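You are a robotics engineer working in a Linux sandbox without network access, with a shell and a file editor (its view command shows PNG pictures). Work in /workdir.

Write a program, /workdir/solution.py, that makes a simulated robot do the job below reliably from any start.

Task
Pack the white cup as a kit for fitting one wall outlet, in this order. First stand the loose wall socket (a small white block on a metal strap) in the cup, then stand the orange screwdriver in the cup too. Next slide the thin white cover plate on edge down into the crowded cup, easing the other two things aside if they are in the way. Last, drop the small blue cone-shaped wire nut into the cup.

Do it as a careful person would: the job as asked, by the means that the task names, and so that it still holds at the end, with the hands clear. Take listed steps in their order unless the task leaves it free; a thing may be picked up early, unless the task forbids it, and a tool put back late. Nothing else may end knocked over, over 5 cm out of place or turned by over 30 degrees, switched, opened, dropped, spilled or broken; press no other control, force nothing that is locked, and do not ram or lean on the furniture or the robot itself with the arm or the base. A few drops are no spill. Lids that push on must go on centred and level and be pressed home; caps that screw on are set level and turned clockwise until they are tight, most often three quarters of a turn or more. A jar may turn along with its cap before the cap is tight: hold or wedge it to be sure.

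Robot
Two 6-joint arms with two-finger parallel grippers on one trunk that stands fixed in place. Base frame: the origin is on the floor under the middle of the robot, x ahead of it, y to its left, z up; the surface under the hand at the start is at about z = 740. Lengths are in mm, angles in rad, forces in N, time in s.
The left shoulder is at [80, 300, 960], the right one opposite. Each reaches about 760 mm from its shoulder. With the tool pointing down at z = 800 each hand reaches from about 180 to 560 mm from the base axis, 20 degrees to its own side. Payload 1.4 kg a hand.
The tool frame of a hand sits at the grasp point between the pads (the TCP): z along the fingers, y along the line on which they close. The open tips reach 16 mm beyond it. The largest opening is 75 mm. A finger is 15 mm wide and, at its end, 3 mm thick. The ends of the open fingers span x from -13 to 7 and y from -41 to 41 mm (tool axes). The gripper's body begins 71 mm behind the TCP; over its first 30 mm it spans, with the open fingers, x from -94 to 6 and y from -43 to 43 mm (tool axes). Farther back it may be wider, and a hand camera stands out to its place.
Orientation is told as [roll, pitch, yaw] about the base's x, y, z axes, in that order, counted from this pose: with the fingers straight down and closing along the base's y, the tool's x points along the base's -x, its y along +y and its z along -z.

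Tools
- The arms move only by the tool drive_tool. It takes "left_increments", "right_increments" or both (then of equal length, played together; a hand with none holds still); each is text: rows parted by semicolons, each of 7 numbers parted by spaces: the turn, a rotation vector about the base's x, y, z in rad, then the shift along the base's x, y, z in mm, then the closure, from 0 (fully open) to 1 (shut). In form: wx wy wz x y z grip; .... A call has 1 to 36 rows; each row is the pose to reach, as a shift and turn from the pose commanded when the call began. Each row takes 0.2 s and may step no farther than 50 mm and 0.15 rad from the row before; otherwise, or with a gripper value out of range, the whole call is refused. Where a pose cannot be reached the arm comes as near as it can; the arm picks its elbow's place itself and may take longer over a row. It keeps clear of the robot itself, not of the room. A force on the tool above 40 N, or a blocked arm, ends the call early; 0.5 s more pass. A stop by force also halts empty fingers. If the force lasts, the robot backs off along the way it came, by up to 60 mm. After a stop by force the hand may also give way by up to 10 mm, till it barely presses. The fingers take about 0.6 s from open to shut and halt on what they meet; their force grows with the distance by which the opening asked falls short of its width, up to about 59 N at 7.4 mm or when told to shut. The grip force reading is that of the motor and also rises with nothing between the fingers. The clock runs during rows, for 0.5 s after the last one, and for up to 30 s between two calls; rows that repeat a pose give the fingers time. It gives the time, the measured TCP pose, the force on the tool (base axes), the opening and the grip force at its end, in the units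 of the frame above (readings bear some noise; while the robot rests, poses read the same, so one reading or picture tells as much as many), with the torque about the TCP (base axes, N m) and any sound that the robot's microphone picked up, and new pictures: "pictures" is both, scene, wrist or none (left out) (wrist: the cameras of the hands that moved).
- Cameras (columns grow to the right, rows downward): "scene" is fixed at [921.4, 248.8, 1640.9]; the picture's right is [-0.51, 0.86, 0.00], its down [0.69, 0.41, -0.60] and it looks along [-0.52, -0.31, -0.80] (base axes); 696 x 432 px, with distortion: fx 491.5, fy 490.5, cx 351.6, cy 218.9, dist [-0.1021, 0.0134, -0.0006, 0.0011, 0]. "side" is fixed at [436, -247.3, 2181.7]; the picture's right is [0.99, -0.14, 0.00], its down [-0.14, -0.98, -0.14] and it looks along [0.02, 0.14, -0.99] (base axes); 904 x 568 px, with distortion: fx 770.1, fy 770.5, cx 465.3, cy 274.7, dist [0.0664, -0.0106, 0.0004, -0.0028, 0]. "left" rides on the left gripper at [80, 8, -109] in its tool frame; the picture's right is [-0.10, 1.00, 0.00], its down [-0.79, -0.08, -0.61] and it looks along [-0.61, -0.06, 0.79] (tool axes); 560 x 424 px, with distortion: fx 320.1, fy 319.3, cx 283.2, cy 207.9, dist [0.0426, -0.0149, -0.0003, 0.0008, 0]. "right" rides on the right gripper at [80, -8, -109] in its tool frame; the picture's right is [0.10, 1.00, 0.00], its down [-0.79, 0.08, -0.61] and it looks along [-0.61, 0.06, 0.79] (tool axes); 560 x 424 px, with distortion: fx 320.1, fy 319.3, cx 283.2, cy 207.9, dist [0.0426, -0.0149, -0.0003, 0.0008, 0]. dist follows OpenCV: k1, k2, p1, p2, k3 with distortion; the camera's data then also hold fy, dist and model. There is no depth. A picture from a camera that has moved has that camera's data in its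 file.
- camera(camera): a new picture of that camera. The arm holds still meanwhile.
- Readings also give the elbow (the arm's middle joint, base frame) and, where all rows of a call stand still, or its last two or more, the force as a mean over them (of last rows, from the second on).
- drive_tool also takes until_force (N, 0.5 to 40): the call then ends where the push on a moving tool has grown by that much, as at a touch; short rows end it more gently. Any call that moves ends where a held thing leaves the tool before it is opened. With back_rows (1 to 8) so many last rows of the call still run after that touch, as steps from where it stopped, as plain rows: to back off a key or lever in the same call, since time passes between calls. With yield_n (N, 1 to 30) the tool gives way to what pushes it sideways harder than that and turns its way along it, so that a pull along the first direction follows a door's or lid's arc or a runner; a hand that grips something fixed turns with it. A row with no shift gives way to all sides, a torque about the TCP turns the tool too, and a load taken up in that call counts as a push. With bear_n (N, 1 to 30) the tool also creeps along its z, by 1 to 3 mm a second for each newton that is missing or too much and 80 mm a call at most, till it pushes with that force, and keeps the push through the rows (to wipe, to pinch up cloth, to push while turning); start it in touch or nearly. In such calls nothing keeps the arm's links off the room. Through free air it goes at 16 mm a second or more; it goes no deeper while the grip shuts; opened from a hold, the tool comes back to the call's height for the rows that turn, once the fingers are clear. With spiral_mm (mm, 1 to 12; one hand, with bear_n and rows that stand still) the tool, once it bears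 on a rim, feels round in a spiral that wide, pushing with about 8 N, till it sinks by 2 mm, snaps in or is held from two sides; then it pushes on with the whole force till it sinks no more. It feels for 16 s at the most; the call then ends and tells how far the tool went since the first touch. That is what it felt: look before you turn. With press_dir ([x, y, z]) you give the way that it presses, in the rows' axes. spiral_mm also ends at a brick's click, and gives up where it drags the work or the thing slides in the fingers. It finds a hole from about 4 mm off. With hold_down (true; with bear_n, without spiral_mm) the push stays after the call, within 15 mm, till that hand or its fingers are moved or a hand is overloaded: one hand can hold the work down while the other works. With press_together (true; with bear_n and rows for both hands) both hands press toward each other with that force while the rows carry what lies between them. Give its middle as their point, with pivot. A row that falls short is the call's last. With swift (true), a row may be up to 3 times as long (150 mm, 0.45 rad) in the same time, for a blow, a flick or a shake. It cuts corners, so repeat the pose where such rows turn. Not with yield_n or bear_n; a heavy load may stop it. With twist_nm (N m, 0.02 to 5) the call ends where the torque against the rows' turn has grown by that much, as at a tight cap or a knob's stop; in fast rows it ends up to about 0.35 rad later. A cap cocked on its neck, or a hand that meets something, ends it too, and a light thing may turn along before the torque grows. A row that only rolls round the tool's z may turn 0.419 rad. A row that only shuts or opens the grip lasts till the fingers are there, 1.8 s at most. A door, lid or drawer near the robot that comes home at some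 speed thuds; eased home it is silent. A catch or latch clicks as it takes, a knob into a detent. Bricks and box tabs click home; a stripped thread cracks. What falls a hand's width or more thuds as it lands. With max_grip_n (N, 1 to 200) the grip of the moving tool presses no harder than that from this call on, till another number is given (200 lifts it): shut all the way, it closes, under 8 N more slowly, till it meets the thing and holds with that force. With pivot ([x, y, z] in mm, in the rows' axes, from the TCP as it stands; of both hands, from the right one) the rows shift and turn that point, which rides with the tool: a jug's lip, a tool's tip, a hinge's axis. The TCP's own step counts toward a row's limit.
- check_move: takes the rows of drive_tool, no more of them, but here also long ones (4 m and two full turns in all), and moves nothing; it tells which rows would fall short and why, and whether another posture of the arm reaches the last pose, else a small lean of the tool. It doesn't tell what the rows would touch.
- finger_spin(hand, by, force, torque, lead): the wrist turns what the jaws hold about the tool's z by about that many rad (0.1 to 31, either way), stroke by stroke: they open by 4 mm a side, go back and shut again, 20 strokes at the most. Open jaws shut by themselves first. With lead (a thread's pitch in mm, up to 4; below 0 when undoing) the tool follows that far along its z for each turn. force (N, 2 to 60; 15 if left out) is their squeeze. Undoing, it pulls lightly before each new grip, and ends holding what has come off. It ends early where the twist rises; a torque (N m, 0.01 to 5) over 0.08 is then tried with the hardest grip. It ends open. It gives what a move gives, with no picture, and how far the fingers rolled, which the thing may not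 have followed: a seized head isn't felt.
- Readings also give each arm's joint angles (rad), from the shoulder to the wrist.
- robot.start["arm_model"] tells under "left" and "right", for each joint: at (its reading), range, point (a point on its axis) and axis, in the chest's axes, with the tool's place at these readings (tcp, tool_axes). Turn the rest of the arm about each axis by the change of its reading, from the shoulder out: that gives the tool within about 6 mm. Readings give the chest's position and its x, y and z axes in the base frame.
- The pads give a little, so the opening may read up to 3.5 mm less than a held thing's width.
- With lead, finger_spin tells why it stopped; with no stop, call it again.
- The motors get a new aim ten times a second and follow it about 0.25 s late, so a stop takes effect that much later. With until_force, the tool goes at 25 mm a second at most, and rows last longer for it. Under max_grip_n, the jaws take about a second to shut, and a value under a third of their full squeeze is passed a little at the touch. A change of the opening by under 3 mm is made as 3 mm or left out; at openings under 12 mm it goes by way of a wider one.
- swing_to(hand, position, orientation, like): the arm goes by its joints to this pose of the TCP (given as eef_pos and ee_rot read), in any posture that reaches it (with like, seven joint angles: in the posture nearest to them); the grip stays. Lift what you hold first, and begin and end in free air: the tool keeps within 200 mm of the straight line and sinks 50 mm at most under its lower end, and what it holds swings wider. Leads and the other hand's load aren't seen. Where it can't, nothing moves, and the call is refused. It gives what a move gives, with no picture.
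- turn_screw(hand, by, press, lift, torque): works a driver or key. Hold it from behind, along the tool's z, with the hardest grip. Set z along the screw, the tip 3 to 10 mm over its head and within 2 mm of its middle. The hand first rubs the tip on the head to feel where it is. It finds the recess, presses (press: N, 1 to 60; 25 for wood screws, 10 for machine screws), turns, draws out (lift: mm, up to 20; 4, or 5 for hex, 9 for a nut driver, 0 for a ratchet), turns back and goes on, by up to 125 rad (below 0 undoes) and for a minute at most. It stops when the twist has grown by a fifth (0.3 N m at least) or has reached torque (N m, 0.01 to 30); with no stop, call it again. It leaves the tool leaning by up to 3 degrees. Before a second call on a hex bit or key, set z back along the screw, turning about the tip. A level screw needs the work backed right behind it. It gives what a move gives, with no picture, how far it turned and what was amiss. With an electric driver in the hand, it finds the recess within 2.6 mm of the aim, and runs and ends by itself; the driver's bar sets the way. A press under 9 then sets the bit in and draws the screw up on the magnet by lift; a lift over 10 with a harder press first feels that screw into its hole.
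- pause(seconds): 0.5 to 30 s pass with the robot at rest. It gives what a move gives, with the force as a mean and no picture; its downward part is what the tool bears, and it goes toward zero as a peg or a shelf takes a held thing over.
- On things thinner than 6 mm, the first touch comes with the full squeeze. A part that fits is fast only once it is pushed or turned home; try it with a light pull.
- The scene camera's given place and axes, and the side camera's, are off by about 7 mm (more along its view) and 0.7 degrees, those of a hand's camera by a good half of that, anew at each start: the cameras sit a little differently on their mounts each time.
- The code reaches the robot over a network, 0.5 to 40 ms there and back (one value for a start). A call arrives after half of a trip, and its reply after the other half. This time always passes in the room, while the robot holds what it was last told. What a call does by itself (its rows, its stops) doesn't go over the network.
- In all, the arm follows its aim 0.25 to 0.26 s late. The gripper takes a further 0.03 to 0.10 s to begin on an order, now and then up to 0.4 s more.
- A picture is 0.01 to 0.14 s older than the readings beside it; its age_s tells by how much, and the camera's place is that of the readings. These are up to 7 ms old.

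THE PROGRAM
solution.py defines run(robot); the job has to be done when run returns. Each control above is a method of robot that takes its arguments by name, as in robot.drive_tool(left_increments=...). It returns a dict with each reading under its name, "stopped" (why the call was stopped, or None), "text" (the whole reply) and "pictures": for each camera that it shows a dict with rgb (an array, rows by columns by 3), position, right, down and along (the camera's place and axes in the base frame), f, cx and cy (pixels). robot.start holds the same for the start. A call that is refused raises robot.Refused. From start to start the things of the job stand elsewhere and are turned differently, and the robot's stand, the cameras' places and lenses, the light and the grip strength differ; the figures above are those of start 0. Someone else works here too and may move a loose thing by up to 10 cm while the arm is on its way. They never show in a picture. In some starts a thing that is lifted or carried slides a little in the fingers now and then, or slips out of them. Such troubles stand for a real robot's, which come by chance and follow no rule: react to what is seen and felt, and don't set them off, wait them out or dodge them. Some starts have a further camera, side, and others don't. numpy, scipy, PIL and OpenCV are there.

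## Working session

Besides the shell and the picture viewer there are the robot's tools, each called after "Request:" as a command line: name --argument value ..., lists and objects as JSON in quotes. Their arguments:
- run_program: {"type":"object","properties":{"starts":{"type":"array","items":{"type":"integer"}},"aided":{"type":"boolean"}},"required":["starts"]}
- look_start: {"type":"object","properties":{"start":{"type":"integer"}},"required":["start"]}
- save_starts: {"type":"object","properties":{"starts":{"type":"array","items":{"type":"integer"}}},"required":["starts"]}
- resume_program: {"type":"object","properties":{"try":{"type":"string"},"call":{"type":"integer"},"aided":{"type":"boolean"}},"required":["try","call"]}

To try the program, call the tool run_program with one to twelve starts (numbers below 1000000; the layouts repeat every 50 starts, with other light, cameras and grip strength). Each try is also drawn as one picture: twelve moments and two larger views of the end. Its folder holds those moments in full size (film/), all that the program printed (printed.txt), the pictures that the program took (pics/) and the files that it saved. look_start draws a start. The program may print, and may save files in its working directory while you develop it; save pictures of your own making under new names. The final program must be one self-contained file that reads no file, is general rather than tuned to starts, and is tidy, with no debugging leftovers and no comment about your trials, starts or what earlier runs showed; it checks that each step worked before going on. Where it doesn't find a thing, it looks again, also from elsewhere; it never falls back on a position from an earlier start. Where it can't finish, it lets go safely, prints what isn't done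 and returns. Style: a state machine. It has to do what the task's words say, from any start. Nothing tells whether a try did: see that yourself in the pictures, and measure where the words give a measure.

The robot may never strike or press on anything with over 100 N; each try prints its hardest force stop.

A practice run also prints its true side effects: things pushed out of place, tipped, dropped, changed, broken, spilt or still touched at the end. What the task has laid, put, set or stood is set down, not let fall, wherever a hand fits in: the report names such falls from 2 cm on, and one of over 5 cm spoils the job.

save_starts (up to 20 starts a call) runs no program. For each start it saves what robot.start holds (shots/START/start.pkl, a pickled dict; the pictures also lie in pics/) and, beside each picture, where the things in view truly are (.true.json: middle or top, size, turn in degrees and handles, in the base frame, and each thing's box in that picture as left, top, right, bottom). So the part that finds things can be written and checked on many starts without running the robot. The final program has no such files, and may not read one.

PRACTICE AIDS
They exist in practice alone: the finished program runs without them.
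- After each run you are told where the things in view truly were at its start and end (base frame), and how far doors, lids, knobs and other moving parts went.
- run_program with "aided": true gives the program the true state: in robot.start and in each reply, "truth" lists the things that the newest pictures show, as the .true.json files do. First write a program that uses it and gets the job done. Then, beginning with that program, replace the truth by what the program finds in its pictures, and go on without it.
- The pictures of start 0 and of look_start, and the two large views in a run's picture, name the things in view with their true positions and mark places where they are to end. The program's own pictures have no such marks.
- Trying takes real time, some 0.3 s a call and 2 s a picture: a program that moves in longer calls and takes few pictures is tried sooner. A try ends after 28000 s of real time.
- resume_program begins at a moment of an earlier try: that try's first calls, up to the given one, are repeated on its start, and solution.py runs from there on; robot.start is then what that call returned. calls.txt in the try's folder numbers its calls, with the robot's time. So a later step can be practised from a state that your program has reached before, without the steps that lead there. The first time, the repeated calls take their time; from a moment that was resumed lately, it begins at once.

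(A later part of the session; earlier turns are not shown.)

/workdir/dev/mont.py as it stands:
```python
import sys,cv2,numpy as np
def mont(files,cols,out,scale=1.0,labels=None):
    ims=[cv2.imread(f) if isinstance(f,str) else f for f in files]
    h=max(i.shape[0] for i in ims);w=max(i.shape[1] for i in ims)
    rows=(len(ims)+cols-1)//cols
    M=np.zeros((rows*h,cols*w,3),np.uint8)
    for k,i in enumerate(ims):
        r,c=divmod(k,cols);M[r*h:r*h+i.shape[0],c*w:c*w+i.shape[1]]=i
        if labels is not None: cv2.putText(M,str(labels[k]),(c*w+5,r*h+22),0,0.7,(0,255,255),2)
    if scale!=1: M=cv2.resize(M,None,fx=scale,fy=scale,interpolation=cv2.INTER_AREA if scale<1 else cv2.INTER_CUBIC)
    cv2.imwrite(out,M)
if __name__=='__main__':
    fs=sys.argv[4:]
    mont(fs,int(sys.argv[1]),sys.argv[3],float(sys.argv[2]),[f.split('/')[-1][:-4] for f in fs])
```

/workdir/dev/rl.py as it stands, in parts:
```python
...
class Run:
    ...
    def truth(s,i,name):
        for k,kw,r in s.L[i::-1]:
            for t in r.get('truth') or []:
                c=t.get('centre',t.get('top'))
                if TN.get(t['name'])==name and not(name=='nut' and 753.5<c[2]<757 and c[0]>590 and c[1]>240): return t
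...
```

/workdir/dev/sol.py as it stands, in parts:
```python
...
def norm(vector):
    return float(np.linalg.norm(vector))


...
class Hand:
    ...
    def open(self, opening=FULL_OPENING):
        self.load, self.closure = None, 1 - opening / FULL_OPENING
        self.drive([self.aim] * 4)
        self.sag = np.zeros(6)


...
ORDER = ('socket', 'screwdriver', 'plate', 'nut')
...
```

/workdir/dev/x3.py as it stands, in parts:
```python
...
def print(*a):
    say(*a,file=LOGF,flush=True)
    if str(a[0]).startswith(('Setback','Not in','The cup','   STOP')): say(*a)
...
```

Request:
run_program --starts '[1,2,3,6,8,9,10,11,12,14,15,16]' --aided true

```text
start 1: the program ran to its end; ended at 367 s after 213 calls; force stops 0; side effects: none; picture: runs/027_start1/film.png
truly, at the start (base frame, mm): unfitted wall receptacle middle [572.0, 374.0, 752.0], turned -114.0 degrees; wash cup top [617.0, 90.0, 744.0], turned 139.0 degrees; cross screwdriver middle [479.0, -243.0, 755.0], turned -73.0 degrees; outlet cover plate middle [398.0, 94.0, 743.0], turned -116.0 degrees; wire nut middle [375.0, 205.0, 752.0], turned 46.0 degrees; pendulum lock middle [589.0, -390.0, 787.0], turned to -0.0 degrees (shut 0.0, open 44.0); laser level switch middle [624.0, -389.0, 841.0], turned to -0.0 degrees (shut 0.0, open 44.0); laser level middle [630.0, -400.0, 787.0], turned -75.0 degrees; flagging tape middle [510.0, -60.0, 755.0], turned -90.0 degrees; stud finder middle [470.0, -580.0, 756.0], turned 70.0 degrees; stud finder switch middle [455.0, -620.0, 778.0], turned to -0.0 degrees (shut 0.0, open 44.0); electrical box middle [630.0, -580.0, 775.0], turned -40.0 degrees; nine-volt battery middle [700.0, 550.0, 748.0], turned -77.0 degrees
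truly, at the end (base frame, mm): unfitted wall receptacle middle [641.0, 80.0, 796.0], turned -111.0 degrees; wash cup top [620.0, 88.0, 744.0], turned 141.0 degrees; cross screwdriver middle [635.0, 98.0, 833.0], turned -112.0 degrees; outlet cover plate middle [613.0, 91.0, 801.0], turned 68.0 degrees; wire nut middle [599.0, 91.0, 758.0], turned 49.0 degrees; pendulum lock middle [589.0, -390.0, 787.0], turned to -0.0 degrees (shut 0.0, open 44.0); laser level switch middle [624.0, -389.0, 841.0], turned to -0.0 degrees (shut 0.0, open 44.0); stud finder middle [470.0, -580.0, 756.0], turned 70.0 degrees; stud finder switch middle [455.0, -620.0, 778.0], turned to -0.0 degrees (shut 0.0, open 44.0); laser level middle [630.0, -400.0, 787.0], turned -75.0 degrees; flagging tape middle [510.0, -60.0, 755.0], turned -90.0 degrees
truly, parts that move: pendulum lock turns from 0 (shut) to 44 (open) degrees: -0 at the start, -0 to -0 on the way, -0 at the end; laser level switch turns from 0 (shut) to 44 (open) degrees: -0 at the start, -0 to -0 on the way, -0 at the end; stud finder switch turns from 0 (shut) to 44 (open) degrees: -0 at the start, -0 to -0 on the way, -0 at the end; voltage pen switch turns from 0 (shut) to 44 (open) degrees: -0 at the start, -0 to -0 on the way, -0 at the end; print button slides from 0 (shut) to 3 (open) mm: -0 at the start, -0 to -0 on the way, -0 at the end; label dial turns from 0 (shut) to 120 (open) degrees: 0 at the start, 0 to 0 on the way, 0 at the end
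Setback: the fingers did not close on the plate as they should
The cup is packed.

start 2: the program ran to its end; ended at 340 s after 200 calls; force stops 0; side effects: none; picture: runs/027_start2/film.png
truly, at the start (base frame, mm): unfitted wall receptacle middle [488.0, 303.0, 752.0], turned -125.0 degrees; wash cup top [612.0, 130.0, 744.0], turned 167.0 degrees; cross screwdriver middle [392.0, -214.0, 755.0], turned 161.0 degrees; outlet cover plate middle [397.0, 82.0, 743.0], turned -108.0 degrees; wire nut middle [469.0, 193.0, 752.0], turned 18.0 degrees; pendulum lock middle [539.0, -340.0, 787.0], turned to -0.0 degrees (shut 0.0, open 44.0); laser level switch middle [574.0, -339.0, 841.0], turned to -0.0 degrees (shut 0.0, open 44.0); laser level middle [580.0, -350.0, 787.0], turned -75.0 degrees; stud finder middle [420.0, -530.0, 756.0], turned 70.0 degrees; stud finder switch middle [405.0, -570.0, 778.0], turned to -0.0 degrees (shut 0.0, open 44.0); brush cup middle [612.0, 130.0, 795.0], turned 167.0 degrees; flagging tape middle [460.0, -45.0, 755.0], turned -90.0 degrees; wire nut middle [654.0, 424.0, 755.0], turned -97.0 degrees; electrical box middle [580.0, -530.0, 775.0], turned -40.0 degrees; wire nut middle [682.0, 392.0, 755.0], turned -87.0 degrees; wire nut middle [710.0, 361.0, 755.0], turned -171.0 degrees
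truly, at the end (base frame, mm): unfitted wall receptacle middle [634.0, 115.0, 796.0], turned -112.0 degrees; wash cup top [616.0, 125.0, 744.0], turned 171.0 degrees; cross screwdriver middle [630.0, 138.0, 833.0], turned -109.0 degrees; outlet cover plate middle [605.0, 130.0, 801.0], turned -111.0 degrees; wire nut middle [605.0, 102.0, 795.0], turned 55.0 degrees; laser level switch middle [574.0, -339.0, 841.0], turned to -0.0 degrees (shut 0.0, open 44.0); stud finder middle [420.0, -530.0, 756.0], turned 70.0 degrees; pendulum lock middle [539.0, -340.0, 787.0], turned to -0.0 degrees (shut 0.0, open 44.0); stud finder switch middle [405.0, -570.0, 778.0], turned to -0.0 degrees (shut 0.0, open 44.0); laser level middle [580.0, -350.0, 787.0], turned -75.0 degrees; electrical box middle [580.0, -530.0, 775.0], turned -40.0 degrees; flagging tape middle [460.0, -45.0, 755.0], turned -90.0 degrees; wire nut middle [654.0, 424.0, 755.0], turned -97.0 degrees
truly, parts that move: pendulum lock turns from 0 (shut) to 44 (open) degrees: -0 at the start, -0 to -0 on the way, -0 at the end; laser level switch turns from 0 (shut) to 44 (open) degrees: -0 at the start, -0 to -0 on the way, -0 at the end; stud finder switch turns from 0 (shut) to 44 (open) degrees: -0 at the start, -0 to -0 on the way, -0 at the end; voltage pen switch turns from 0 (shut) to 44 (open) degrees: -0 at the start, -0 to -0 on the way, -0 at the end; print button slides from 0 (shut) to 3 (open) mm: -0 at the start, -0 to -0 on the way, -0 at the end; label dial turns from 0 (shut) to 120 (open) degrees: 0 at the start, 0 to 0 on the way, 0 at the end
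The cup is packed.

start 3: the program ran to its end; ended at 342 s after 196 calls; force stops 0; side effects: none; picture: runs/027_start3/film.png
truly, at the start (base frame, mm): unfitted wall receptacle middle [539.0, 317.0, 752.0], turned 72.0 degrees; wash cup top [559.0, 162.0, 744.0], turned 48.0 degrees; cross screwdriver middle [402.0, -210.0, 755.0], turned 152.0 degrees; outlet cover plate middle [376.0, 163.0, 743.0], turned -119.0 degrees; wire nut middle [357.0, 253.0, 752.0], turned 148.0 degrees; pendulum lock middle [539.0, -340.0, 787.0], turned to -0.0 degrees (shut 0.0, open 44.0); laser level switch middle [574.0, -339.0, 841.0], turned to -0.0 degrees (shut 0.0, open 44.0); laser level middle [580.0, -350.0, 787.0], turned -75.0 degrees; stud finder middle [420.0, -530.0, 756.0], turned 70.0 degrees; stud finder switch middle [405.0, -570.0, 778.0], turned to -0.0 degrees (shut 0.0, open 44.0); electrical box middle [580.0, -530.0, 775.0], turned -40.0 degrees; flagging tape middle [460.0, -7.0, 755.0], turned -90.0 degrees; nine-volt battery middle [650.0, 600.0, 748.0], turned -77.0 degrees; wire nut middle [654.0, 519.0, 755.0], turned -180.0 degrees; battery cover middle [666.0, 710.0, 778.0], turned to -0.0 degrees (shut 0.0, open 110.0)
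truly, at the end (base frame, mm): unfitted wall receptacle middle [581.0, 151.0, 796.0], turned 68.0 degrees; wash cup top [562.0, 161.0, 744.0], turned 48.0 degrees; cross screwdriver middle [578.0, 172.0, 832.0], turned -110.0 degrees; outlet cover plate middle [551.0, 165.0, 801.0], turned -110.0 degrees; wire nut middle [554.0, 138.0, 782.0], turned 108.0 degrees; laser level switch middle [574.0, -339.0, 841.0], turned to -0.0 degrees (shut 0.0, open 44.0); stud finder middle [420.0, -530.0, 756.0], turned 70.0 degrees; stud finder switch middle [405.0, -570.0, 778.0], turned to -0.0 degrees (shut 0.0, open 44.0); pendulum lock middle [539.0, -340.0, 787.0], turned to -0.0 degrees (shut 0.0, open 44.0); laser level middle [580.0, -350.0, 787.0], turned -75.0 degrees; brush cup middle [562.0, 161.0, 795.0], turned 48.0 degrees; electrical box middle [580.0, -530.0, 775.0], turned -40.0 degrees; wire nut middle [654.0, 424.0, 755.0], turned -97.0 degrees
truly, parts that move: pendulum lock turns from 0 (shut) to 44 (open) degrees: -0 at the start, -0 to -0 on the way, -0 at the end; laser level switch turns from 0 (shut) to 44 (open) degrees: -0 at the start, -0 to -0 on the way, -0 at the end; stud finder switch turns from 0 (shut) to 44 (open) degrees: -0 at the start, -0 to -0 on the way, -0 at the end; battery cover turns from 0 (shut) to 110 (open) degrees: -0 at the start, -0 to -0 on the way, -0 at the end; voltage pen switch turns from 0 (shut) to 44 (open) degrees: -0 at the start, -0 to -0 on the way, -0 at the end; print button slides from 0 (shut) to 3 (open) mm: -0 at the start, -0 to -0 on the way, -0 at the end; label dial turns from 0 (shut) to 120 (open) degrees: 0 at the start, 0 to 0 on the way, 0 at the end
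The cup is packed.

start 6: the program ran to its end; ended at 332 s after 190 calls; force stops 0; side effects: none; picture: runs/027_start6/film.png
truly, at the start (base frame, mm): unfitted wall receptacle middle [495.0, 473.0, 752.0], turned -60.0 degrees; wash cup top [536.0, 234.0, 744.0], turned 60.0 degrees; cross screwdriver middle [517.0, -177.0, 755.0], turned -113.0 degrees; outlet cover plate middle [370.0, 183.0, 743.0], turned -147.0 degrees; wire nut middle [372.0, 381.0, 752.0], turned -89.0 degrees; brush cup middle [536.0, 234.0, 795.0], turned 60.0 degrees; laser level switch middle [574.0, -389.0, 841.0], turned to -0.0 degrees (shut 0.0, open 44.0); laser level middle [580.0, -400.0, 787.0], turned -75.0 degrees; wire nut middle [654.0, 374.0, 755.0], turned -97.0 degrees; flagging tape middle [460.0, 36.0, 755.0], turned -90.0 degrees; stud finder middle [420.0, -580.0, 756.0], turned 70.0 degrees; wire nut middle [682.0, 342.0, 755.0], turned -87.0 degrees; stud finder switch middle [405.0, -620.0, 778.0], turned to -0.0 degrees (shut 0.0, open 44.0); wire nut middle [654.0, 469.0, 755.0], turned -180.0 degrees; wire nut middle [710.0, 311.0, 755.0], turned -171.0 degrees; wire nut middle [682.0, 438.0, 755.0], turned -175.0 degrees
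truly, at the end (base frame, mm): unfitted wall receptacle middle [561.0, 229.0, 796.0], turned -99.0 degrees; cross screwdriver middle [552.0, 245.0, 833.0], turned -99.0 degrees; outlet cover plate middle [533.0, 232.0, 801.0], turned -97.0 degrees; wire nut middle [516.0, 237.0, 750.0], turned -109.0 degrees; laser level switch middle [574.0, -389.0, 841.0], turned to -0.0 degrees (shut 0.0, open 44.0); pendulum lock middle [539.0, -390.0, 787.0], turned to -0.0 degrees (shut 0.0, open 44.0); brush cup middle [539.0, 232.0, 795.0], turned 66.0 degrees; stud finder middle [420.0, -580.0, 756.0], turned 70.0 degrees; laser level middle [580.0, -400.0, 787.0], turned -75.0 degrees; stud finder switch middle [405.0, -620.0, 778.0], turned to -0.0 degrees (shut 0.0, open 44.0); electrical box middle [580.0, -580.0, 775.0], turned -40.0 degrees; wire nut middle [654.0, 374.0, 755.0], turned -97.0 degrees; flagging tape middle [460.0, 36.0, 755.0], turned -90.0 degrees; wire nut middle [654.0, 469.0, 755.0], turned -180.0 degrees
truly, parts that move: laser level switch turns from 0 (shut) to 44 (open) degrees: -0 at the start, -0 to -0 on the way, -0 at the end; stud finder switch turns from 0 (shut) to 44 (open) degrees: -0 at the start, -0 to -0 on the way, -0 at the end; pendulum lock turns from 0 (shut) to 44 (open) degrees: -0 at the start, -0 to -0 on the way, -0 at the end; battery cover turns from 0 (shut) to 110 (open) degrees: -0 at the start, -0 to -0 on the way, -0 at the end; voltage pen switch turns from 0 (shut) to 44 (open) degrees: -0 at the start, -0 to -0 on the way, -0 at the end
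The cup is packed.

start 8: the program ran to its end; ended at 293 s after 156 calls; force stops 0; side effects: none; picture: runs/027_start8/film.png
truly, at the start (base frame, mm): unfitted wall receptacle middle [512.0, 386.0, 752.0], turned -175.0 degrees; wash cup top [591.0, 68.0, 744.0], turned -147.0 degrees; cross screwdriver middle [401.0, -158.0, 755.0], turned 107.0 degrees; outlet cover plate middle [445.0, 66.0, 743.0], turned 117.0 degrees; wire nut middle [586.0, 206.0, 752.0], turned -25.0 degrees; pendulum lock middle [589.0, -390.0, 787.0], turned to -0.0 degrees (shut 0.0, open 44.0); laser level switch middle [624.0, -389.0, 841.0], turned to -0.0 degrees (shut 0.0, open 44.0); laser level middle [630.0, -400.0, 787.0], turned -75.0 degrees; flagging tape middle [510.0, -79.0, 755.0], turned -90.0 degrees; stud finder middle [470.0, -580.0, 756.0], turned 70.0 degrees; electrical box middle [630.0, -580.0, 775.0], turned -40.0 degrees; brush cup middle [591.0, 68.0, 795.0], turned -147.0 degrees; nine-volt battery middle [700.0, 550.0, 748.0], turned -77.0 degrees
truly, at the end (base frame, mm): unfitted wall receptacle middle [619.0, 60.0, 796.0], turned 62.0 degrees; wash cup top [600.0, 68.0, 744.0], turned -149.0 degrees; cross screwdriver middle [603.0, 49.0, 833.0], turned 70.0 degrees; outlet cover plate middle [593.0, 71.0, 801.0], turned -113.0 degrees; wire nut middle [580.0, 76.0, 758.0], turned -87.0 degrees; pendulum lock middle [589.0, -390.0, 787.0], turned to -0.0 degrees (shut 0.0, open 44.0); laser level switch middle [624.0, -389.0, 841.0], turned to -0.0 degrees (shut 0.0, open 44.0); stud finder middle [470.0, -580.0, 756.0], turned 70.0 degrees; stud finder switch middle [455.0, -620.0, 778.0], turned to -0.0 degrees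 (shut 0.0, open 44.0); laser level middle [630.0, -400.0, 787.0], turned -75.0 degrees; flagging tape middle [510.0, -79.0, 755.0], turned -90.0 degrees
truly, parts that move: pendulum lock turns from 0 (shut) to 44 (open) degrees: -0 at the start, -0 to -0 on the way, -0 at the end; laser level switch turns from 0 (shut) to 44 (open) degrees: -0 at the start, -0 to -0 on the way, -0 at the end; voltage pen switch turns from 0 (shut) to 44 (open) degrees: -0 at the start, -0 to -0 on the way, -0 at the end; print button slides from 0 (shut) to 3 (open) mm: -0 at the start, -0 to -0 on the way, -0 at the end; label dial turns from 0 (shut) to 120 (open) degrees: 0 at the start, 0 to 0 on the way, 0 at the end; stud finder switch turns from 0 (shut) to 44 (open) degrees: -0 at the start, -0 to -0 on the way, -0 at the end
Setback: the screwdriver is not where it was
The cup is packed.

start 9: the program ran to its end; ended at 288 s after 166 calls; force stops 0; side effects: none; picture: runs/027_start9/film.png
truly, at the start (base frame, mm): unfitted wall receptacle middle [297.0, 400.0, 752.0], turned 48.0 degrees; wash cup top [608.0, 188.0, 744.0], turned -154.0 degrees; cross screwdriver middle [350.0, -265.0, 755.0], turned 135.0 degrees; outlet cover plate middle [302.0, 151.0, 743.0], turned -61.0 degrees; wire nut middle [512.0, 258.0, 752.0], turned -108.0 degrees; pendulum lock middle [489.0, -340.0, 787.0], turned to -0.0 degrees (shut 0.0, open 44.0); laser level switch middle [524.0, -339.0, 841.0], turned to -0.0 degrees (shut 0.0, open 44.0); laser level middle [530.0, -350.0, 787.0], turned -75.0 degrees; brush cup middle [608.0, 188.0, 795.0], turned -154.0 degrees; stud finder middle [370.0, -530.0, 756.0], turned 70.0 degrees; wire nut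 middle [604.0, 424.0, 755.0], turned -97.0 degrees; wire nut middle [632.0, 392.0, 755.0], turned -87.0 degrees; electrical box middle [530.0, -530.0, 775.0], turned -40.0 degrees; stud finder switch middle [355.0, -570.0, 778.0], turned to -0.0 degrees (shut 0.0, open 44.0); wire nut middle [660.0, 361.0, 755.0], turned -171.0 degrees; flagging tape middle [410.0, 18.0, 755.0], turned -90.0 degrees
truly, at the end (base frame, mm): unfitted wall receptacle middle [632.0, 182.0, 796.0], turned 76.0 degrees; wash cup top [611.0, 187.0, 744.0], turned -155.0 degrees; cross screwdriver middle [620.0, 170.0, 833.0], turned 79.0 degrees; outlet cover plate middle [600.0, 189.0, 801.0], turned -98.0 degrees; wire nut middle [628.0, 212.0, 772.0], turned -29.0 degrees; laser level switch middle [524.0, -339.0, 841.0], turned to -0.0 degrees (shut 0.0, open 44.0); pendulum lock middle [489.0, -340.0, 787.0], turned to -0.0 degrees (shut 0.0, open 44.0); stud finder middle [370.0, -530.0, 756.0], turned 70.0 degrees; stud finder switch middle [355.0, -570.0, 778.0], turned to -0.0 degrees (shut 0.0, open 44.0); laser level middle [530.0, -350.0, 787.0], turned -75.0 degrees; electrical box middle [530.0, -530.0, 775.0], turned -40.0 degrees; wire nut middle [604.0, 424.0, 755.0], turned -97.0 degrees; brush cup middle [611.0, 187.0, 795.0], turned -155.0 degrees; wire nut middle [632.0, 392.0, 755.0], turned -87.0 degrees; wire nut middle [604.0, 519.0, 755.0], turned -180.0 degrees; wire nut middle [632.0, 488.0, 755.0], turned -175.0 degrees
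truly, parts that move: pendulum lock turns from 0 (shut) to 44 (open) degrees: -0 at the start, -0 to -0 on the way, -0 at the end; laser level switch turns from 0 (shut) to 44 (open) degrees: -0 at the start, -0 to -0 on the way, -0 at the end; stud finder switch turns from 0 (shut) to 44 (open) degrees: -0 at the start, -0 to -0 on the way, -0 at the end; voltage pen switch turns from 0 (shut) to 44 (open) degrees: -0 at the start, -0 to -0 on the way, -0 at the end; label dial turns from 0 (shut) to 120 (open) degrees: 0 at the start, 0 to 0 on the way, 0 at the end; print button slides from 0 (shut) to 3 (open) mm: -0 at the start, -0 to -0 on the way, -0 at the end
The cup is packed.

start 10: the program ran to its end; ended at 314 s after 171 calls; force stops 0; side effects: none; picture: runs/027_start10/film.png
truly, at the start (base frame, mm): unfitted wall receptacle middle [490.0, 397.0, 752.0], turned -1.0 degrees; wash cup top [578.0, 115.0, 744.0], turned 142.0 degrees; cross screwdriver middle [396.0, -301.0, 755.0], turned 30.0 degrees; outlet cover plate middle [390.0, 41.0, 743.0], turned 79.0 degrees; wire nut middle [541.0, 232.0, 752.0], turned -101.0 degrees; laser level switch middle [574.0, -389.0, 841.0], turned to -0.0 degrees (shut 0.0, open 44.0); laser level middle [580.0, -400.0, 787.0], turned -75.0 degrees; flagging tape middle [460.0, -101.0, 755.0], turned -90.0 degrees; brush cup middle [578.0, 115.0, 795.0], turned 142.0 degrees; wire nut middle [654.0, 374.0, 755.0], turned -97.0 degrees; stud finder middle [420.0, -580.0, 756.0], turned 70.0 degrees; wire nut middle [682.0, 342.0, 755.0], turned -87.0 degrees; wire nut middle [654.0, 469.0, 755.0], turned -180.0 degrees; stud finder switch middle [405.0, -620.0, 778.0],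 turned to -0.0 degrees (shut 0.0, open 44.0); wire nut middle [710.0, 311.0, 755.0], turned -171.0 degrees; wire nut middle [682.0, 438.0, 755.0], turned -175.0 degrees
truly, at the end (base frame, mm): unfitted wall receptacle middle [605.0, 106.0, 795.0], turned 64.0 degrees; wash cup top [586.0, 114.0, 744.0], turned 137.0 degrees; cross screwdriver middle [590.0, 96.0, 833.0], turned 69.0 degrees; outlet cover plate middle [574.0, 118.0, 801.0], turned 72.0 degrees; wire nut middle [606.0, 137.0, 769.0], turned -172.0 degrees; laser level switch middle [574.0, -389.0, 841.0], turned to -0.0 degrees (shut 0.0, open 44.0); pendulum lock middle [539.0, -390.0, 787.0], turned to -0.0 degrees (shut 0.0, open 44.0); stud finder middle [420.0, -580.0, 756.0], turned 70.0 degrees; laser level middle [580.0, -400.0, 787.0], turned -75.0 degrees; stud finder switch middle [405.0, -620.0, 778.0], turned to -0.0 degrees (shut 0.0, open 44.0); flagging tape middle [460.0, -101.0, 755.0], turned -90.0 degrees; electrical box middle [580.0, -580.0, 775.0], turned -40.0 degrees; wire nut middle [654.0, 374.0, 755.0], turned -97.0 degrees; brush cup middle [586.0, 114.0, 795.0], turned 137.0 degrees; wire nut middle [654.0, 469.0, 755.0], turned -180.0 degrees
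truly, parts that move: laser level switch turns from 0 (shut) to 44 (open) degrees: -0 at the start, -0 to -0 on the way, -0 at the end; stud finder switch turns from 0 (shut) to 44 (open) degrees: -0 at the start, -0 to -0 on the way, -0 at the end; pendulum lock turns from 0 (shut) to 44 (open) degrees: -0 at the start, -0 to -0 on the way, -0 at the end; voltage pen switch turns from 0 (shut) to 44 (open) degrees: -0 at the start, -0 to -0 on the way, -0 at the end; label dial turns from 0 (shut) to 120 (open) degrees: 0 at the start, 0 to 0 on the way, 0 at the end; print button slides from 0 (shut) to 3 (open) mm: -0 at the start, -0 to -0 on the way, -0 at the end
The cup is packed.

start 11: the program ran to its end; ended at 390 s after 209 calls; force stops 0; side effects: none; picture: runs/027_start11/film.png
truly, at the start (base frame, mm): unfitted wall receptacle middle [460.0, 399.0, 752.0], turned -172.0 degrees; wash cup top [653.0, 136.0, 744.0], turned 118.0 degrees; cross screwdriver middle [378.0, -304.0, 755.0], turned -50.0 degrees; outlet cover plate middle [357.0, 64.0, 743.0], turned -90.0 degrees; wire nut middle [319.0, 318.0, 752.0], turned 135.0 degrees; pendulum lock middle [539.0, -340.0, 787.0], turned to -0.0 degrees (shut 0.0, open 44.0); laser level switch middle [574.0, -339.0, 841.0], turned to -0.0 degrees (shut 0.0, open 44.0); laser level middle [580.0, -350.0, 787.0], turned -75.0 degrees; stud finder middle [420.0, -530.0, 756.0], turned 70.0 degrees; stud finder switch middle [405.0, -570.0, 778.0], turned to -0.0 degrees (shut 0.0, open 44.0); flagging tape middle [460.0, -34.0, 755.0], turned -90.0 degrees; wire nut middle [654.0, 424.0, 755.0], turned -97.0 degrees; electrical box middle [580.0, -530.0, 775.0],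 turned -40.0 degrees; brush cup middle [653.0, 136.0, 795.0], turned 118.0 degrees; wire nut middle [682.0, 392.0, 755.0], turned -87.0 degrees; wire nut middle [710.0, 361.0, 755.0], turned -171.0 degrees
truly, at the end (base frame, mm): unfitted wall receptacle middle [679.0, 127.0, 796.0], turned 73.0 degrees; wash cup top [658.0, 134.0, 744.0], turned 120.0 degrees; cross screwdriver middle [671.0, 147.0, 833.0], turned -108.0 degrees; outlet cover plate middle [647.0, 138.0, 801.0], turned -111.0 degrees; laser level switch middle [574.0, -339.0, 841.0], turned to -0.0 degrees (shut 0.0, open 44.0); pendulum lock middle [539.0, -340.0, 787.0], turned to -0.0 degrees (shut 0.0, open 44.0); stud finder middle [420.0, -530.0, 756.0], turned 70.0 degrees; stud finder switch middle [405.0, -570.0, 778.0], turned to -0.0 degrees (shut 0.0, open 44.0); laser level middle [580.0, -350.0, 787.0], turned -75.0 degrees; electrical box middle [580.0, -530.0, 775.0], turned -40.0 degrees; flagging tape middle [460.0, -34.0, 755.0], turned -90.0 degrees; wire nut middle [654.0, 424.0, 755.0], turned -97.0 degrees
truly, parts that move: pendulum lock turns from 0 (shut) to 44 (open) degrees: -0 at the start, -0 to -0 on the way, -0 at the end; laser level switch turns from 0 (shut) to 44 (open) degrees: -0 at the start, -0 to -0 on the way, -0 at the end; stud finder switch turns from 0 (shut) to 44 (open) degrees: -0 at the start, -0 to -0 on the way, -0 at the end; voltage pen switch turns from 0 (shut) to 44 (open) degrees: -0 at the start, -0 to -0 on the way, -0 at the end; print button slides from 0 (shut) to 3 (open) mm: -0 at the start, -0 to -0 on the way, -0 at the end; label dial turns from 0 (shut) to 120 (open) degrees: 0 at the start, 0 to 0 on the way, 0 at the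 end
Setback: the socket is not where it was
   STOP 28 stopped in row 5 (left hand): the held thing left the tool; the commanded pose is now the measured one
Setback: the socket slipped out of the left hand
   STOP 136 stopped in row 5 (left hand): the held thing left the tool; the commanded pose is now the measured one
Setback: the plate slipped out of the left hand
The cup is packed.

start 12: the program ran to its end; ended at 274 s after 147 calls; force stops 0; side effects: none; picture: runs/027_start12/film.png
truly, at the start (base frame, mm): unfitted wall receptacle middle [374.0, 423.0, 752.0], turned 158.0 degrees; wash cup top [635.0, 239.0, 744.0], turned 39.0 degrees; cross screwdriver middle [458.0, -288.0, 755.0], turned 4.0 degrees; outlet cover plate middle [477.0, 138.0, 743.0], turned -173.0 degrees; wire nut middle [455.0, 318.0, 752.0], turned 22.0 degrees; pendulum lock middle [589.0, -340.0, 787.0], turned to -0.0 degrees (shut 0.0, open 44.0); laser level switch middle [624.0, -339.0, 841.0], turned to -0.0 degrees (shut 0.0, open 44.0); laser level middle [630.0, -350.0, 787.0], turned -75.0 degrees; brush cup middle [635.0, 239.0, 795.0], turned 39.0 degrees; stud finder middle [470.0, -530.0, 756.0], turned 70.0 degrees; flagging tape middle [510.0, -31.0, 755.0], turned -90.0 degrees; electrical box middle [630.0, -530.0, 775.0], turned -40.0 degrees; wire nut middle [704.0, 424.0, 755.0], turned -97.0 degrees; wire nut middle [732.0, 392.0, 755.0], turned -87.0 degrees; wire nut middle [760.0, 361.0, 755.0], turned -171.0 degrees; wire nut middle [704.0, 519.0, 755.0], turned -180.0 degrees
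truly, at the end (base frame, mm): unfitted wall receptacle middle [664.0, 231.0, 794.0], turned -91.0 degrees; wash cup top [645.0, 232.0, 744.0], turned 49.0 degrees; cross screwdriver middle [657.0, 245.0, 834.0], turned -98.0 degrees; outlet cover plate middle [637.0, 233.0, 801.0], turned 84.0 degrees; stud finder switch middle [455.0, -570.0, 778.0], turned to -0.0 degrees (shut 0.0, open 44.0); stud finder middle [470.0, -530.0, 756.0], turned 70.0 degrees; pendulum lock middle [589.0, -340.0, 787.0], turned to -0.0 degrees (shut 0.0, open 44.0); laser level switch middle [624.0, -339.0, 841.0], turned to -0.0 degrees (shut 0.0, open 44.0); laser level middle [630.0, -350.0, 787.0], turned -75.0 degrees; brush cup middle [645.0, 232.0, 795.0], turned 49.0 degrees; electrical box middle [630.0, -530.0, 775.0], turned -40.0 degrees
truly, parts that move: pendulum lock turns from 0 (shut) to 44 (open) degrees: -0 at the start, -0 to -0 on the way, -0 at the end; laser level switch turns from 0 (shut) to 44 (open) degrees: -0 at the start, -0 to -0 on the way, -0 at the end; voltage pen switch turns from 0 (shut) to 44 (open) degrees: -0 at the start, -0 to -0 on the way, -0 at the end; label dial turns from 0 (shut) to 120 (open) degrees: 0 at the start, 0 to 0 on the way, 0 at the end; stud finder switch turns from 0 (shut) to 44 (open) degrees: -0 at the start, -0 to -0 on the way, -0 at the end
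The cup is packed.

start 14: the program ran to its end; ended at 316 s after 179 calls; force stops 0; side effects: none; picture: runs/027_start14/film.png
truly, at the start (base frame, mm): unfitted wall receptacle middle [413.0, 332.0, 752.0], turned -113.0 degrees; wash cup top [653.0, 162.0, 744.0], turned -63.0 degrees; cross screwdriver middle [488.0, -232.0, 755.0], turned 69.0 degrees; outlet cover plate middle [510.0, 114.0, 743.0], turned 174.0 degrees; wire nut middle [499.0, 387.0, 752.0], turned 149.0 degrees; pendulum lock middle [589.0, -340.0, 787.0], turned to -0.0 degrees (shut 0.0, open 44.0); laser level switch middle [624.0, -339.0, 841.0], turned to -0.0 degrees (shut 0.0, open 44.0); laser level middle [630.0, -350.0, 787.0], turned -75.0 degrees; stud finder middle [470.0, -530.0, 756.0], turned 70.0 degrees; brush cup middle [653.0, 162.0, 795.0], turned -63.0 degrees; flagging tape middle [510.0, -27.0, 755.0], turned -90.0 degrees; electrical box middle [630.0, -530.0, 775.0], turned -40.0 degrees; wire nut middle [704.0, 424.0, 755.0], turned -97.0 degrees; wire nut middle [732.0, 392.0, 755.0], turned -87.0 degrees; wire nut middle [760.0, 361.0, 755.0], turned -171.0 degrees; wire nut middle [704.0, 519.0, 755.0], turned -180.0 degrees
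truly, at the end (base frame, mm): unfitted wall receptacle middle [685.0, 155.0, 796.0], turned 82.0 degrees; wash cup top [662.0, 158.0, 744.0], turned -59.0 degrees; cross screwdriver middle [675.0, 171.0, 833.0], turned -106.0 degrees; outlet cover plate middle [653.0, 162.0, 802.0], turned 73.0 degrees; stud finder switch middle [455.0, -570.0, 778.0], turned to -0.0 degrees (shut 0.0, open 44.0); stud finder middle [470.0, -530.0, 756.0], turned 70.0 degrees; pendulum lock middle [589.0, -340.0, 787.0], turned to -0.0 degrees (shut 0.0, open 44.0); laser level switch middle [624.0, -339.0, 841.0], turned to -0.0 degrees (shut 0.0, open 44.0); laser level middle [630.0, -350.0, 787.0], turned -75.0 degrees; electrical box middle [630.0, -530.0, 775.0], turned -40.0 degrees
truly, parts that move: pendulum lock turns from 0 (shut) to 44 (open) degrees: -0 at the start, -0 to -0 on the way, -0 at the end; laser level switch turns from 0 (shut) to 44 (open) degrees: -0 at the start, -0 to -0 on the way, -0 at the end; voltage pen switch turns from 0 (shut) to 44 (open) degrees: -0 at the start, -0 to -0 on the way, -0 at the end; label dial turns from 0 (shut) to 120 (open) degrees: 0 at the start, 0 to 0 on the way, 0 at the end; print button slides from 0 (shut) to 3 (open) mm: -0 at the start, -0 to -0 on the way, -0 at the end; stud finder switch turns from 0 (shut) to 44 (open) degrees: -0 at the start, -0 to -0 on the way, -0 at the end
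The cup is packed.

start 15: the program ran to its end; ended at 332 s after 199 calls; force stops 0; side effects: none; picture: runs/027_start15/film.png
truly, at the start (base frame, mm): unfitted wall receptacle middle [423.0, 449.0, 752.0], turned -8.0 degrees; wash cup top [601.0, 232.0, 744.0], turned -56.0 degrees; cross screwdriver middle [453.0, -271.0, 755.0], turned -66.0 degrees; outlet cover plate middle [421.0, 221.0, 743.0], turned -44.0 degrees; wire nut middle [379.0, 329.0, 752.0], turned 17.0 degrees; brush cup middle [601.0, 232.0, 795.0], turned -56.0 degrees; laser level switch middle [624.0, -439.0, 841.0], turned to -0.0 degrees (shut 0.0, open 44.0); laser level middle [630.0, -450.0, 787.0], turned -75.0 degrees; wire nut middle [704.0, 324.0, 755.0], turned -97.0 degrees; flagging tape middle [510.0, 0.0, 755.0], turned -90.0 degrees; wire nut middle [704.0, 419.0, 755.0], turned -180.0 degrees; wire nut middle [732.0, 292.0, 755.0], turned -87.0 degrees; stud finder middle [470.0, -630.0, 756.0], turned 70.0 degrees; wire nut middle [732.0, 388.0, 755.0], turned -175.0 degrees; wire nut middle [732.0, 419.0, 755.0], turned -88.0 degrees; wire nut middle [760.0, 261.0, 755.0], turned -171.0 degrees
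truly, at the end (base frame, mm): unfitted wall receptacle middle [631.0, 227.0, 796.0], turned -99.0 degrees; wash cup top [609.0, 231.0, 744.0], turned -53.0 degrees; cross screwdriver middle [621.0, 245.0, 833.0], turned -99.0 degrees; outlet cover plate middle [599.0, 233.0, 801.0], turned 81.0 degrees; wire nut middle [587.0, 224.0, 756.0], turned 49.0 degrees; pendulum lock middle [589.0, -440.0, 787.0], turned to -0.0 degrees (shut 0.0, open 44.0); laser level switch middle [624.0, -439.0, 841.0], turned to -0.0 degrees (shut 0.0, open 44.0); stud finder middle [470.0, -630.0, 756.0], turned 70.0 degrees; laser level middle [630.0, -450.0, 787.0], turned -75.0 degrees; brush cup middle [609.0, 231.0, 795.0], turned -53.0 degrees; stud finder switch middle [455.0, -670.0, 778.0], turned to -0.0 degrees (shut 0.0, open 44.0)
truly, parts that move: laser level switch turns from 0 (shut) to 44 (open) degrees: -0 at the start, -0 to -0 on the way, -0 at the end; stud finder switch turns from 0 (shut) to 44 (open) degrees: -0 at the start, -0 to -0 on the way, -0 at the end; battery cover turns from 0 (shut) to 110 (open) degrees: -0 at the start, -0 to -0 on the way, -0 at the end; detector test button slides from 0 (shut) to 3 (open) mm: -0 at the start, -0 to -0 on the way, -0 at the end; pendulum lock turns from 0 (shut) to 44 (open) degrees: -0 at the start, -0 to -0 on the way, -0 at the end; voltage pen switch turns from 0 (shut) to 44 (open) degrees: -0 at the start, -0 to -0 on the way, -0 at the end
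   STOP 25 stopped in row 6 (left hand): the held thing left the tool; the commanded pose is now the measured one
Setback: the socket slipped out of the left hand
The cup is packed.

start 16: the program ran to its end; ended at 300 s after 167 calls; force stops 0; side effects: none; picture: runs/027_start16/film.png
truly, at the start (base frame, mm): unfitted wall receptacle middle [424.0, 437.0, 752.0], turned -28.0 degrees; wash cup top [602.0, 354.0, 744.0], turned -77.0 degrees; cross screwdriver middle [507.0, -173.0, 755.0], turned -83.0 degrees; outlet cover plate middle [451.0, 280.0, 743.0], turned -10.0 degrees; wire nut middle [502.0, 403.0, 752.0], turned -130.0 degrees; pendulum lock middle [589.0, -340.0, 787.0], turned to -0.0 degrees (shut 0.0, open 44.0); laser level switch middle [624.0, -339.0, 841.0], turned to -0.0 degrees (shut 0.0, open 44.0); laser level middle [630.0, -350.0, 787.0], turned -75.0 degrees; stud finder middle [470.0, -530.0, 756.0], turned 70.0 degrees; stud finder switch middle [455.0, -570.0, 778.0], turned to -0.0 degrees (shut 0.0, open 44.0); electrical box middle [630.0, -530.0, 775.0], turned -40.0 degrees; flagging tape middle [510.0, 57.0, 755.0], turned -90.0 degrees
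truly, at the end (base frame, mm): unfitted wall receptacle middle [632.0, 356.0, 795.0], turned -92.0 degrees; cross screwdriver middle [619.0, 341.0, 833.0], turned 96.0 degrees; outlet cover plate middle [597.0, 353.0, 801.0], turned 102.0 degrees; wire nut middle [619.0, 383.0, 756.0], turned -15.0 degrees; stud finder middle [470.0, -530.0, 756.0], turned 70.0 degrees; stud finder switch middle [455.0, -570.0, 778.0], turned to -0.0 degrees (shut 0.0, open 44.0); pendulum lock middle [589.0, -340.0, 787.0], turned to -0.0 degrees (shut 0.0, open 44.0); laser level switch middle [624.0, -339.0, 841.0], turned to -0.0 degrees (shut 0.0, open 44.0); brush cup middle [609.0, 355.0, 795.0], turned -79.0 degrees; laser level middle [630.0, -350.0, 787.0], turned -75.0 degrees; electrical box middle [630.0, -530.0, 775.0], turned -40.0 degrees
truly, parts that move: pendulum lock turns from 0 (shut) to 44 (open) degrees: -0 at the start, -0 to -0 on the way, -0 at the end; laser level switch turns from 0 (shut) to 44 (open) degrees: -0 at the start, -0 to -0 on the way, -0 at the end; stud finder switch turns from 0 (shut) to 44 (open) degrees: -0 at the start, -0 to -0 on the way, -0 at the end; voltage pen switch turns from 0 (shut) to 44 (open) degrees: -0 at the start, -0 to -0 on the way, -0 at the end
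The cup is packed.
```

```bash
cd /workdir; cat > dev/verify.py <<'EOF'
"""verify.py RUN...: last true places relative to the cup"""
exec(open('/workdir/dev/rl.py').read())
for run in sys.argv[1:]:
    R=Run(run);n=len(R.L)-1;c=R.truth(n,'cup');c0=R.truth(3,'cup');cp=np.array(c.get('top',c.get('centre')))[:2];o='%s cup moved %.0f'%(run,norm(cp-np.array(c0.get('top',c0.get('centre')))[:2]))
    for m in ORDER:
        t=R.truth(n,m);when=max(i for i in range(n+1) if any(x is t for x in R.L[i][2].get('truth') or []))
        o+=' | %s r%.0f z%.0f t%s'%(m[:3],norm(t['centre'][:2]-cp),t['centre'][2]-744,t.get('tilt'))+(' (-%d)'%(n-when) if n-when>4 else '')
    print(o)
EOF
python3 dev/verify.py $(ls runs | grep 027_); for r in runs/027_*; do sed -n '/grasp plate/,/gripped/p' $r/trace.txt | grep "at grasp\|gripped" | sed -e 's/  */ /g; s/\[ /[/g; s/at grasp off//; s/ z .*//; s/#[0-9]*//' | tr '\n' ' ' | sed 's/gripped \([0-9.]*\) [0-9.]*/=\1\n/g'; done | grep -v "^ *$"
```

```text
027_start1 cup moved 4 | soc r22 z52 t87 | scr r18 z89 t90 | pla r8 z57 t93 | nut r21 z14 t47
027_start10 cup moved 8 | soc r21 z51 t85 | scr r18 z89 t90 | pla r13 z57 t96 | nut r30 z25 t114
027_start11 cup moved 5 | soc r22 z52 t87 | scr r18 z89 t96 | pla r12 z57 t98 | nut r17 z12 t0
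027_start12 cup moved 12 | soc r19 z50 t81 | scr r18 z90 t86 | pla r8 z57 t91 | nut r21 z12 t0
027_start14 cup moved 10 | soc r23 z52 t87 | scr r18 z89 t95 | pla r10 z58 t94 | nut r20 z12 t0
027_start15 cup moved 8 | soc r22 z52 t87 | scr r18 z89 t95 | pla r10 z57 t94 | nut r23 z12 t0
027_start16 cup moved 7 | soc r23 z51 t86 | scr r17 z89 t88 | pla r12 z57 t97 | nut r21 z125 t27 (-7)
027_start2 cup moved 6 | soc r21 z52 t87 | scr r19 z89 t95 | pla r12 z57 t98 | nut r25 z51 t80
027_start3 cup moved 3 | soc r21 z52 t87 | scr r19 z88 t98 | pla r12 z57 t97 | nut r24 z38 t45
027_start6 cup moved 4 | soc r22 z52 t86 | scr r18 z89 t90 | pla r6 z57 t91 | nut r24 z6 t101
027_start8 cup moved 9 | soc r21 z52 t86 | scr r19 z89 t102 | pla r8 z57 t91 | nut r22 z14 t47
027_start9 cup moved 3 | soc r22 z52 t86 | scr r19 z89 t91 | pla r11 z57 t98 | nut r30 z28 t116
   [-1. 0.7 -1.7]    [-0.8 2.1 -1.2]    [-0.7 4.7 -1.2]   =69.1
    [-0.9 -4.6 -1.5]    [1.8 -6.8 -4.3]   =0.0
    [-1.1 -4.6 -0.8]    [-0.9 -6.3 0.2]   =68.9
    [-1.6 -1.3 -1.9]    [-1.4 1. -1.1]    [1.4 8. -0.8]    [0. 8.7 -0.5]   =69.0
    [-2.1 3.6 1.3]    [-0. 6. 0.4]   =69.0
    [2.1 3.3 -0.6]    [2.1 0.3 0.2]    [1.8 -2.2 0.5]    [2. -8.6 -0.7]   =69.4
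    [-0.4 -2.9 1.7]    [-0.3 -5.1 2.4]   =69.0
    [-1.1 0.1 -0.6]    [-0.1 -4.5 0.2]    [1.5 -8.3 1.2]   =69.4
    [-0.1 -5.1 0.6]    [-1.2 -6.3 2.1]   =69.0
    [0.6 -4.6 2.4]    [0.8 -6.8 2.5]   =69.1
    [0.1 -1.5 0. ]    [-0.2 -6.6 0.7]   =69.0
    [-0.8 4.4 1.1]    [-0.1 5.8 0.7]   =69.0
    [0.5 -3.5 -0.4]    [-0.7 -5.6 -0.9]   =69.3
    [-1.1 4. 0.8]    [-0.8 4.7 0.3]   =69.1
    [0.7 -0.6 -0.8]    [0.7 1.4 -0.5]    [0.5 8. -0.6]   =69.2
    [-0.7 1. 0.9]    [0.1 5.3 -0.1]   =69.2
    [-0.1 1.4 -1.5]    [-0.4 -1.5 -1. ]    [0.6 -7.3 -0.9]   =69.2
    [-0.2 0.4 1.4]    [-1.2 6.7 1.6]    [0.5 8.6 1. ]   =69.2
    [-1.1 -1.7 -0.1]    [-0.5 -5.8 0.6]   =68.8
    [-1. -3.4 0. ]    [-2.9 -7.2 1.1]   =68.9
```

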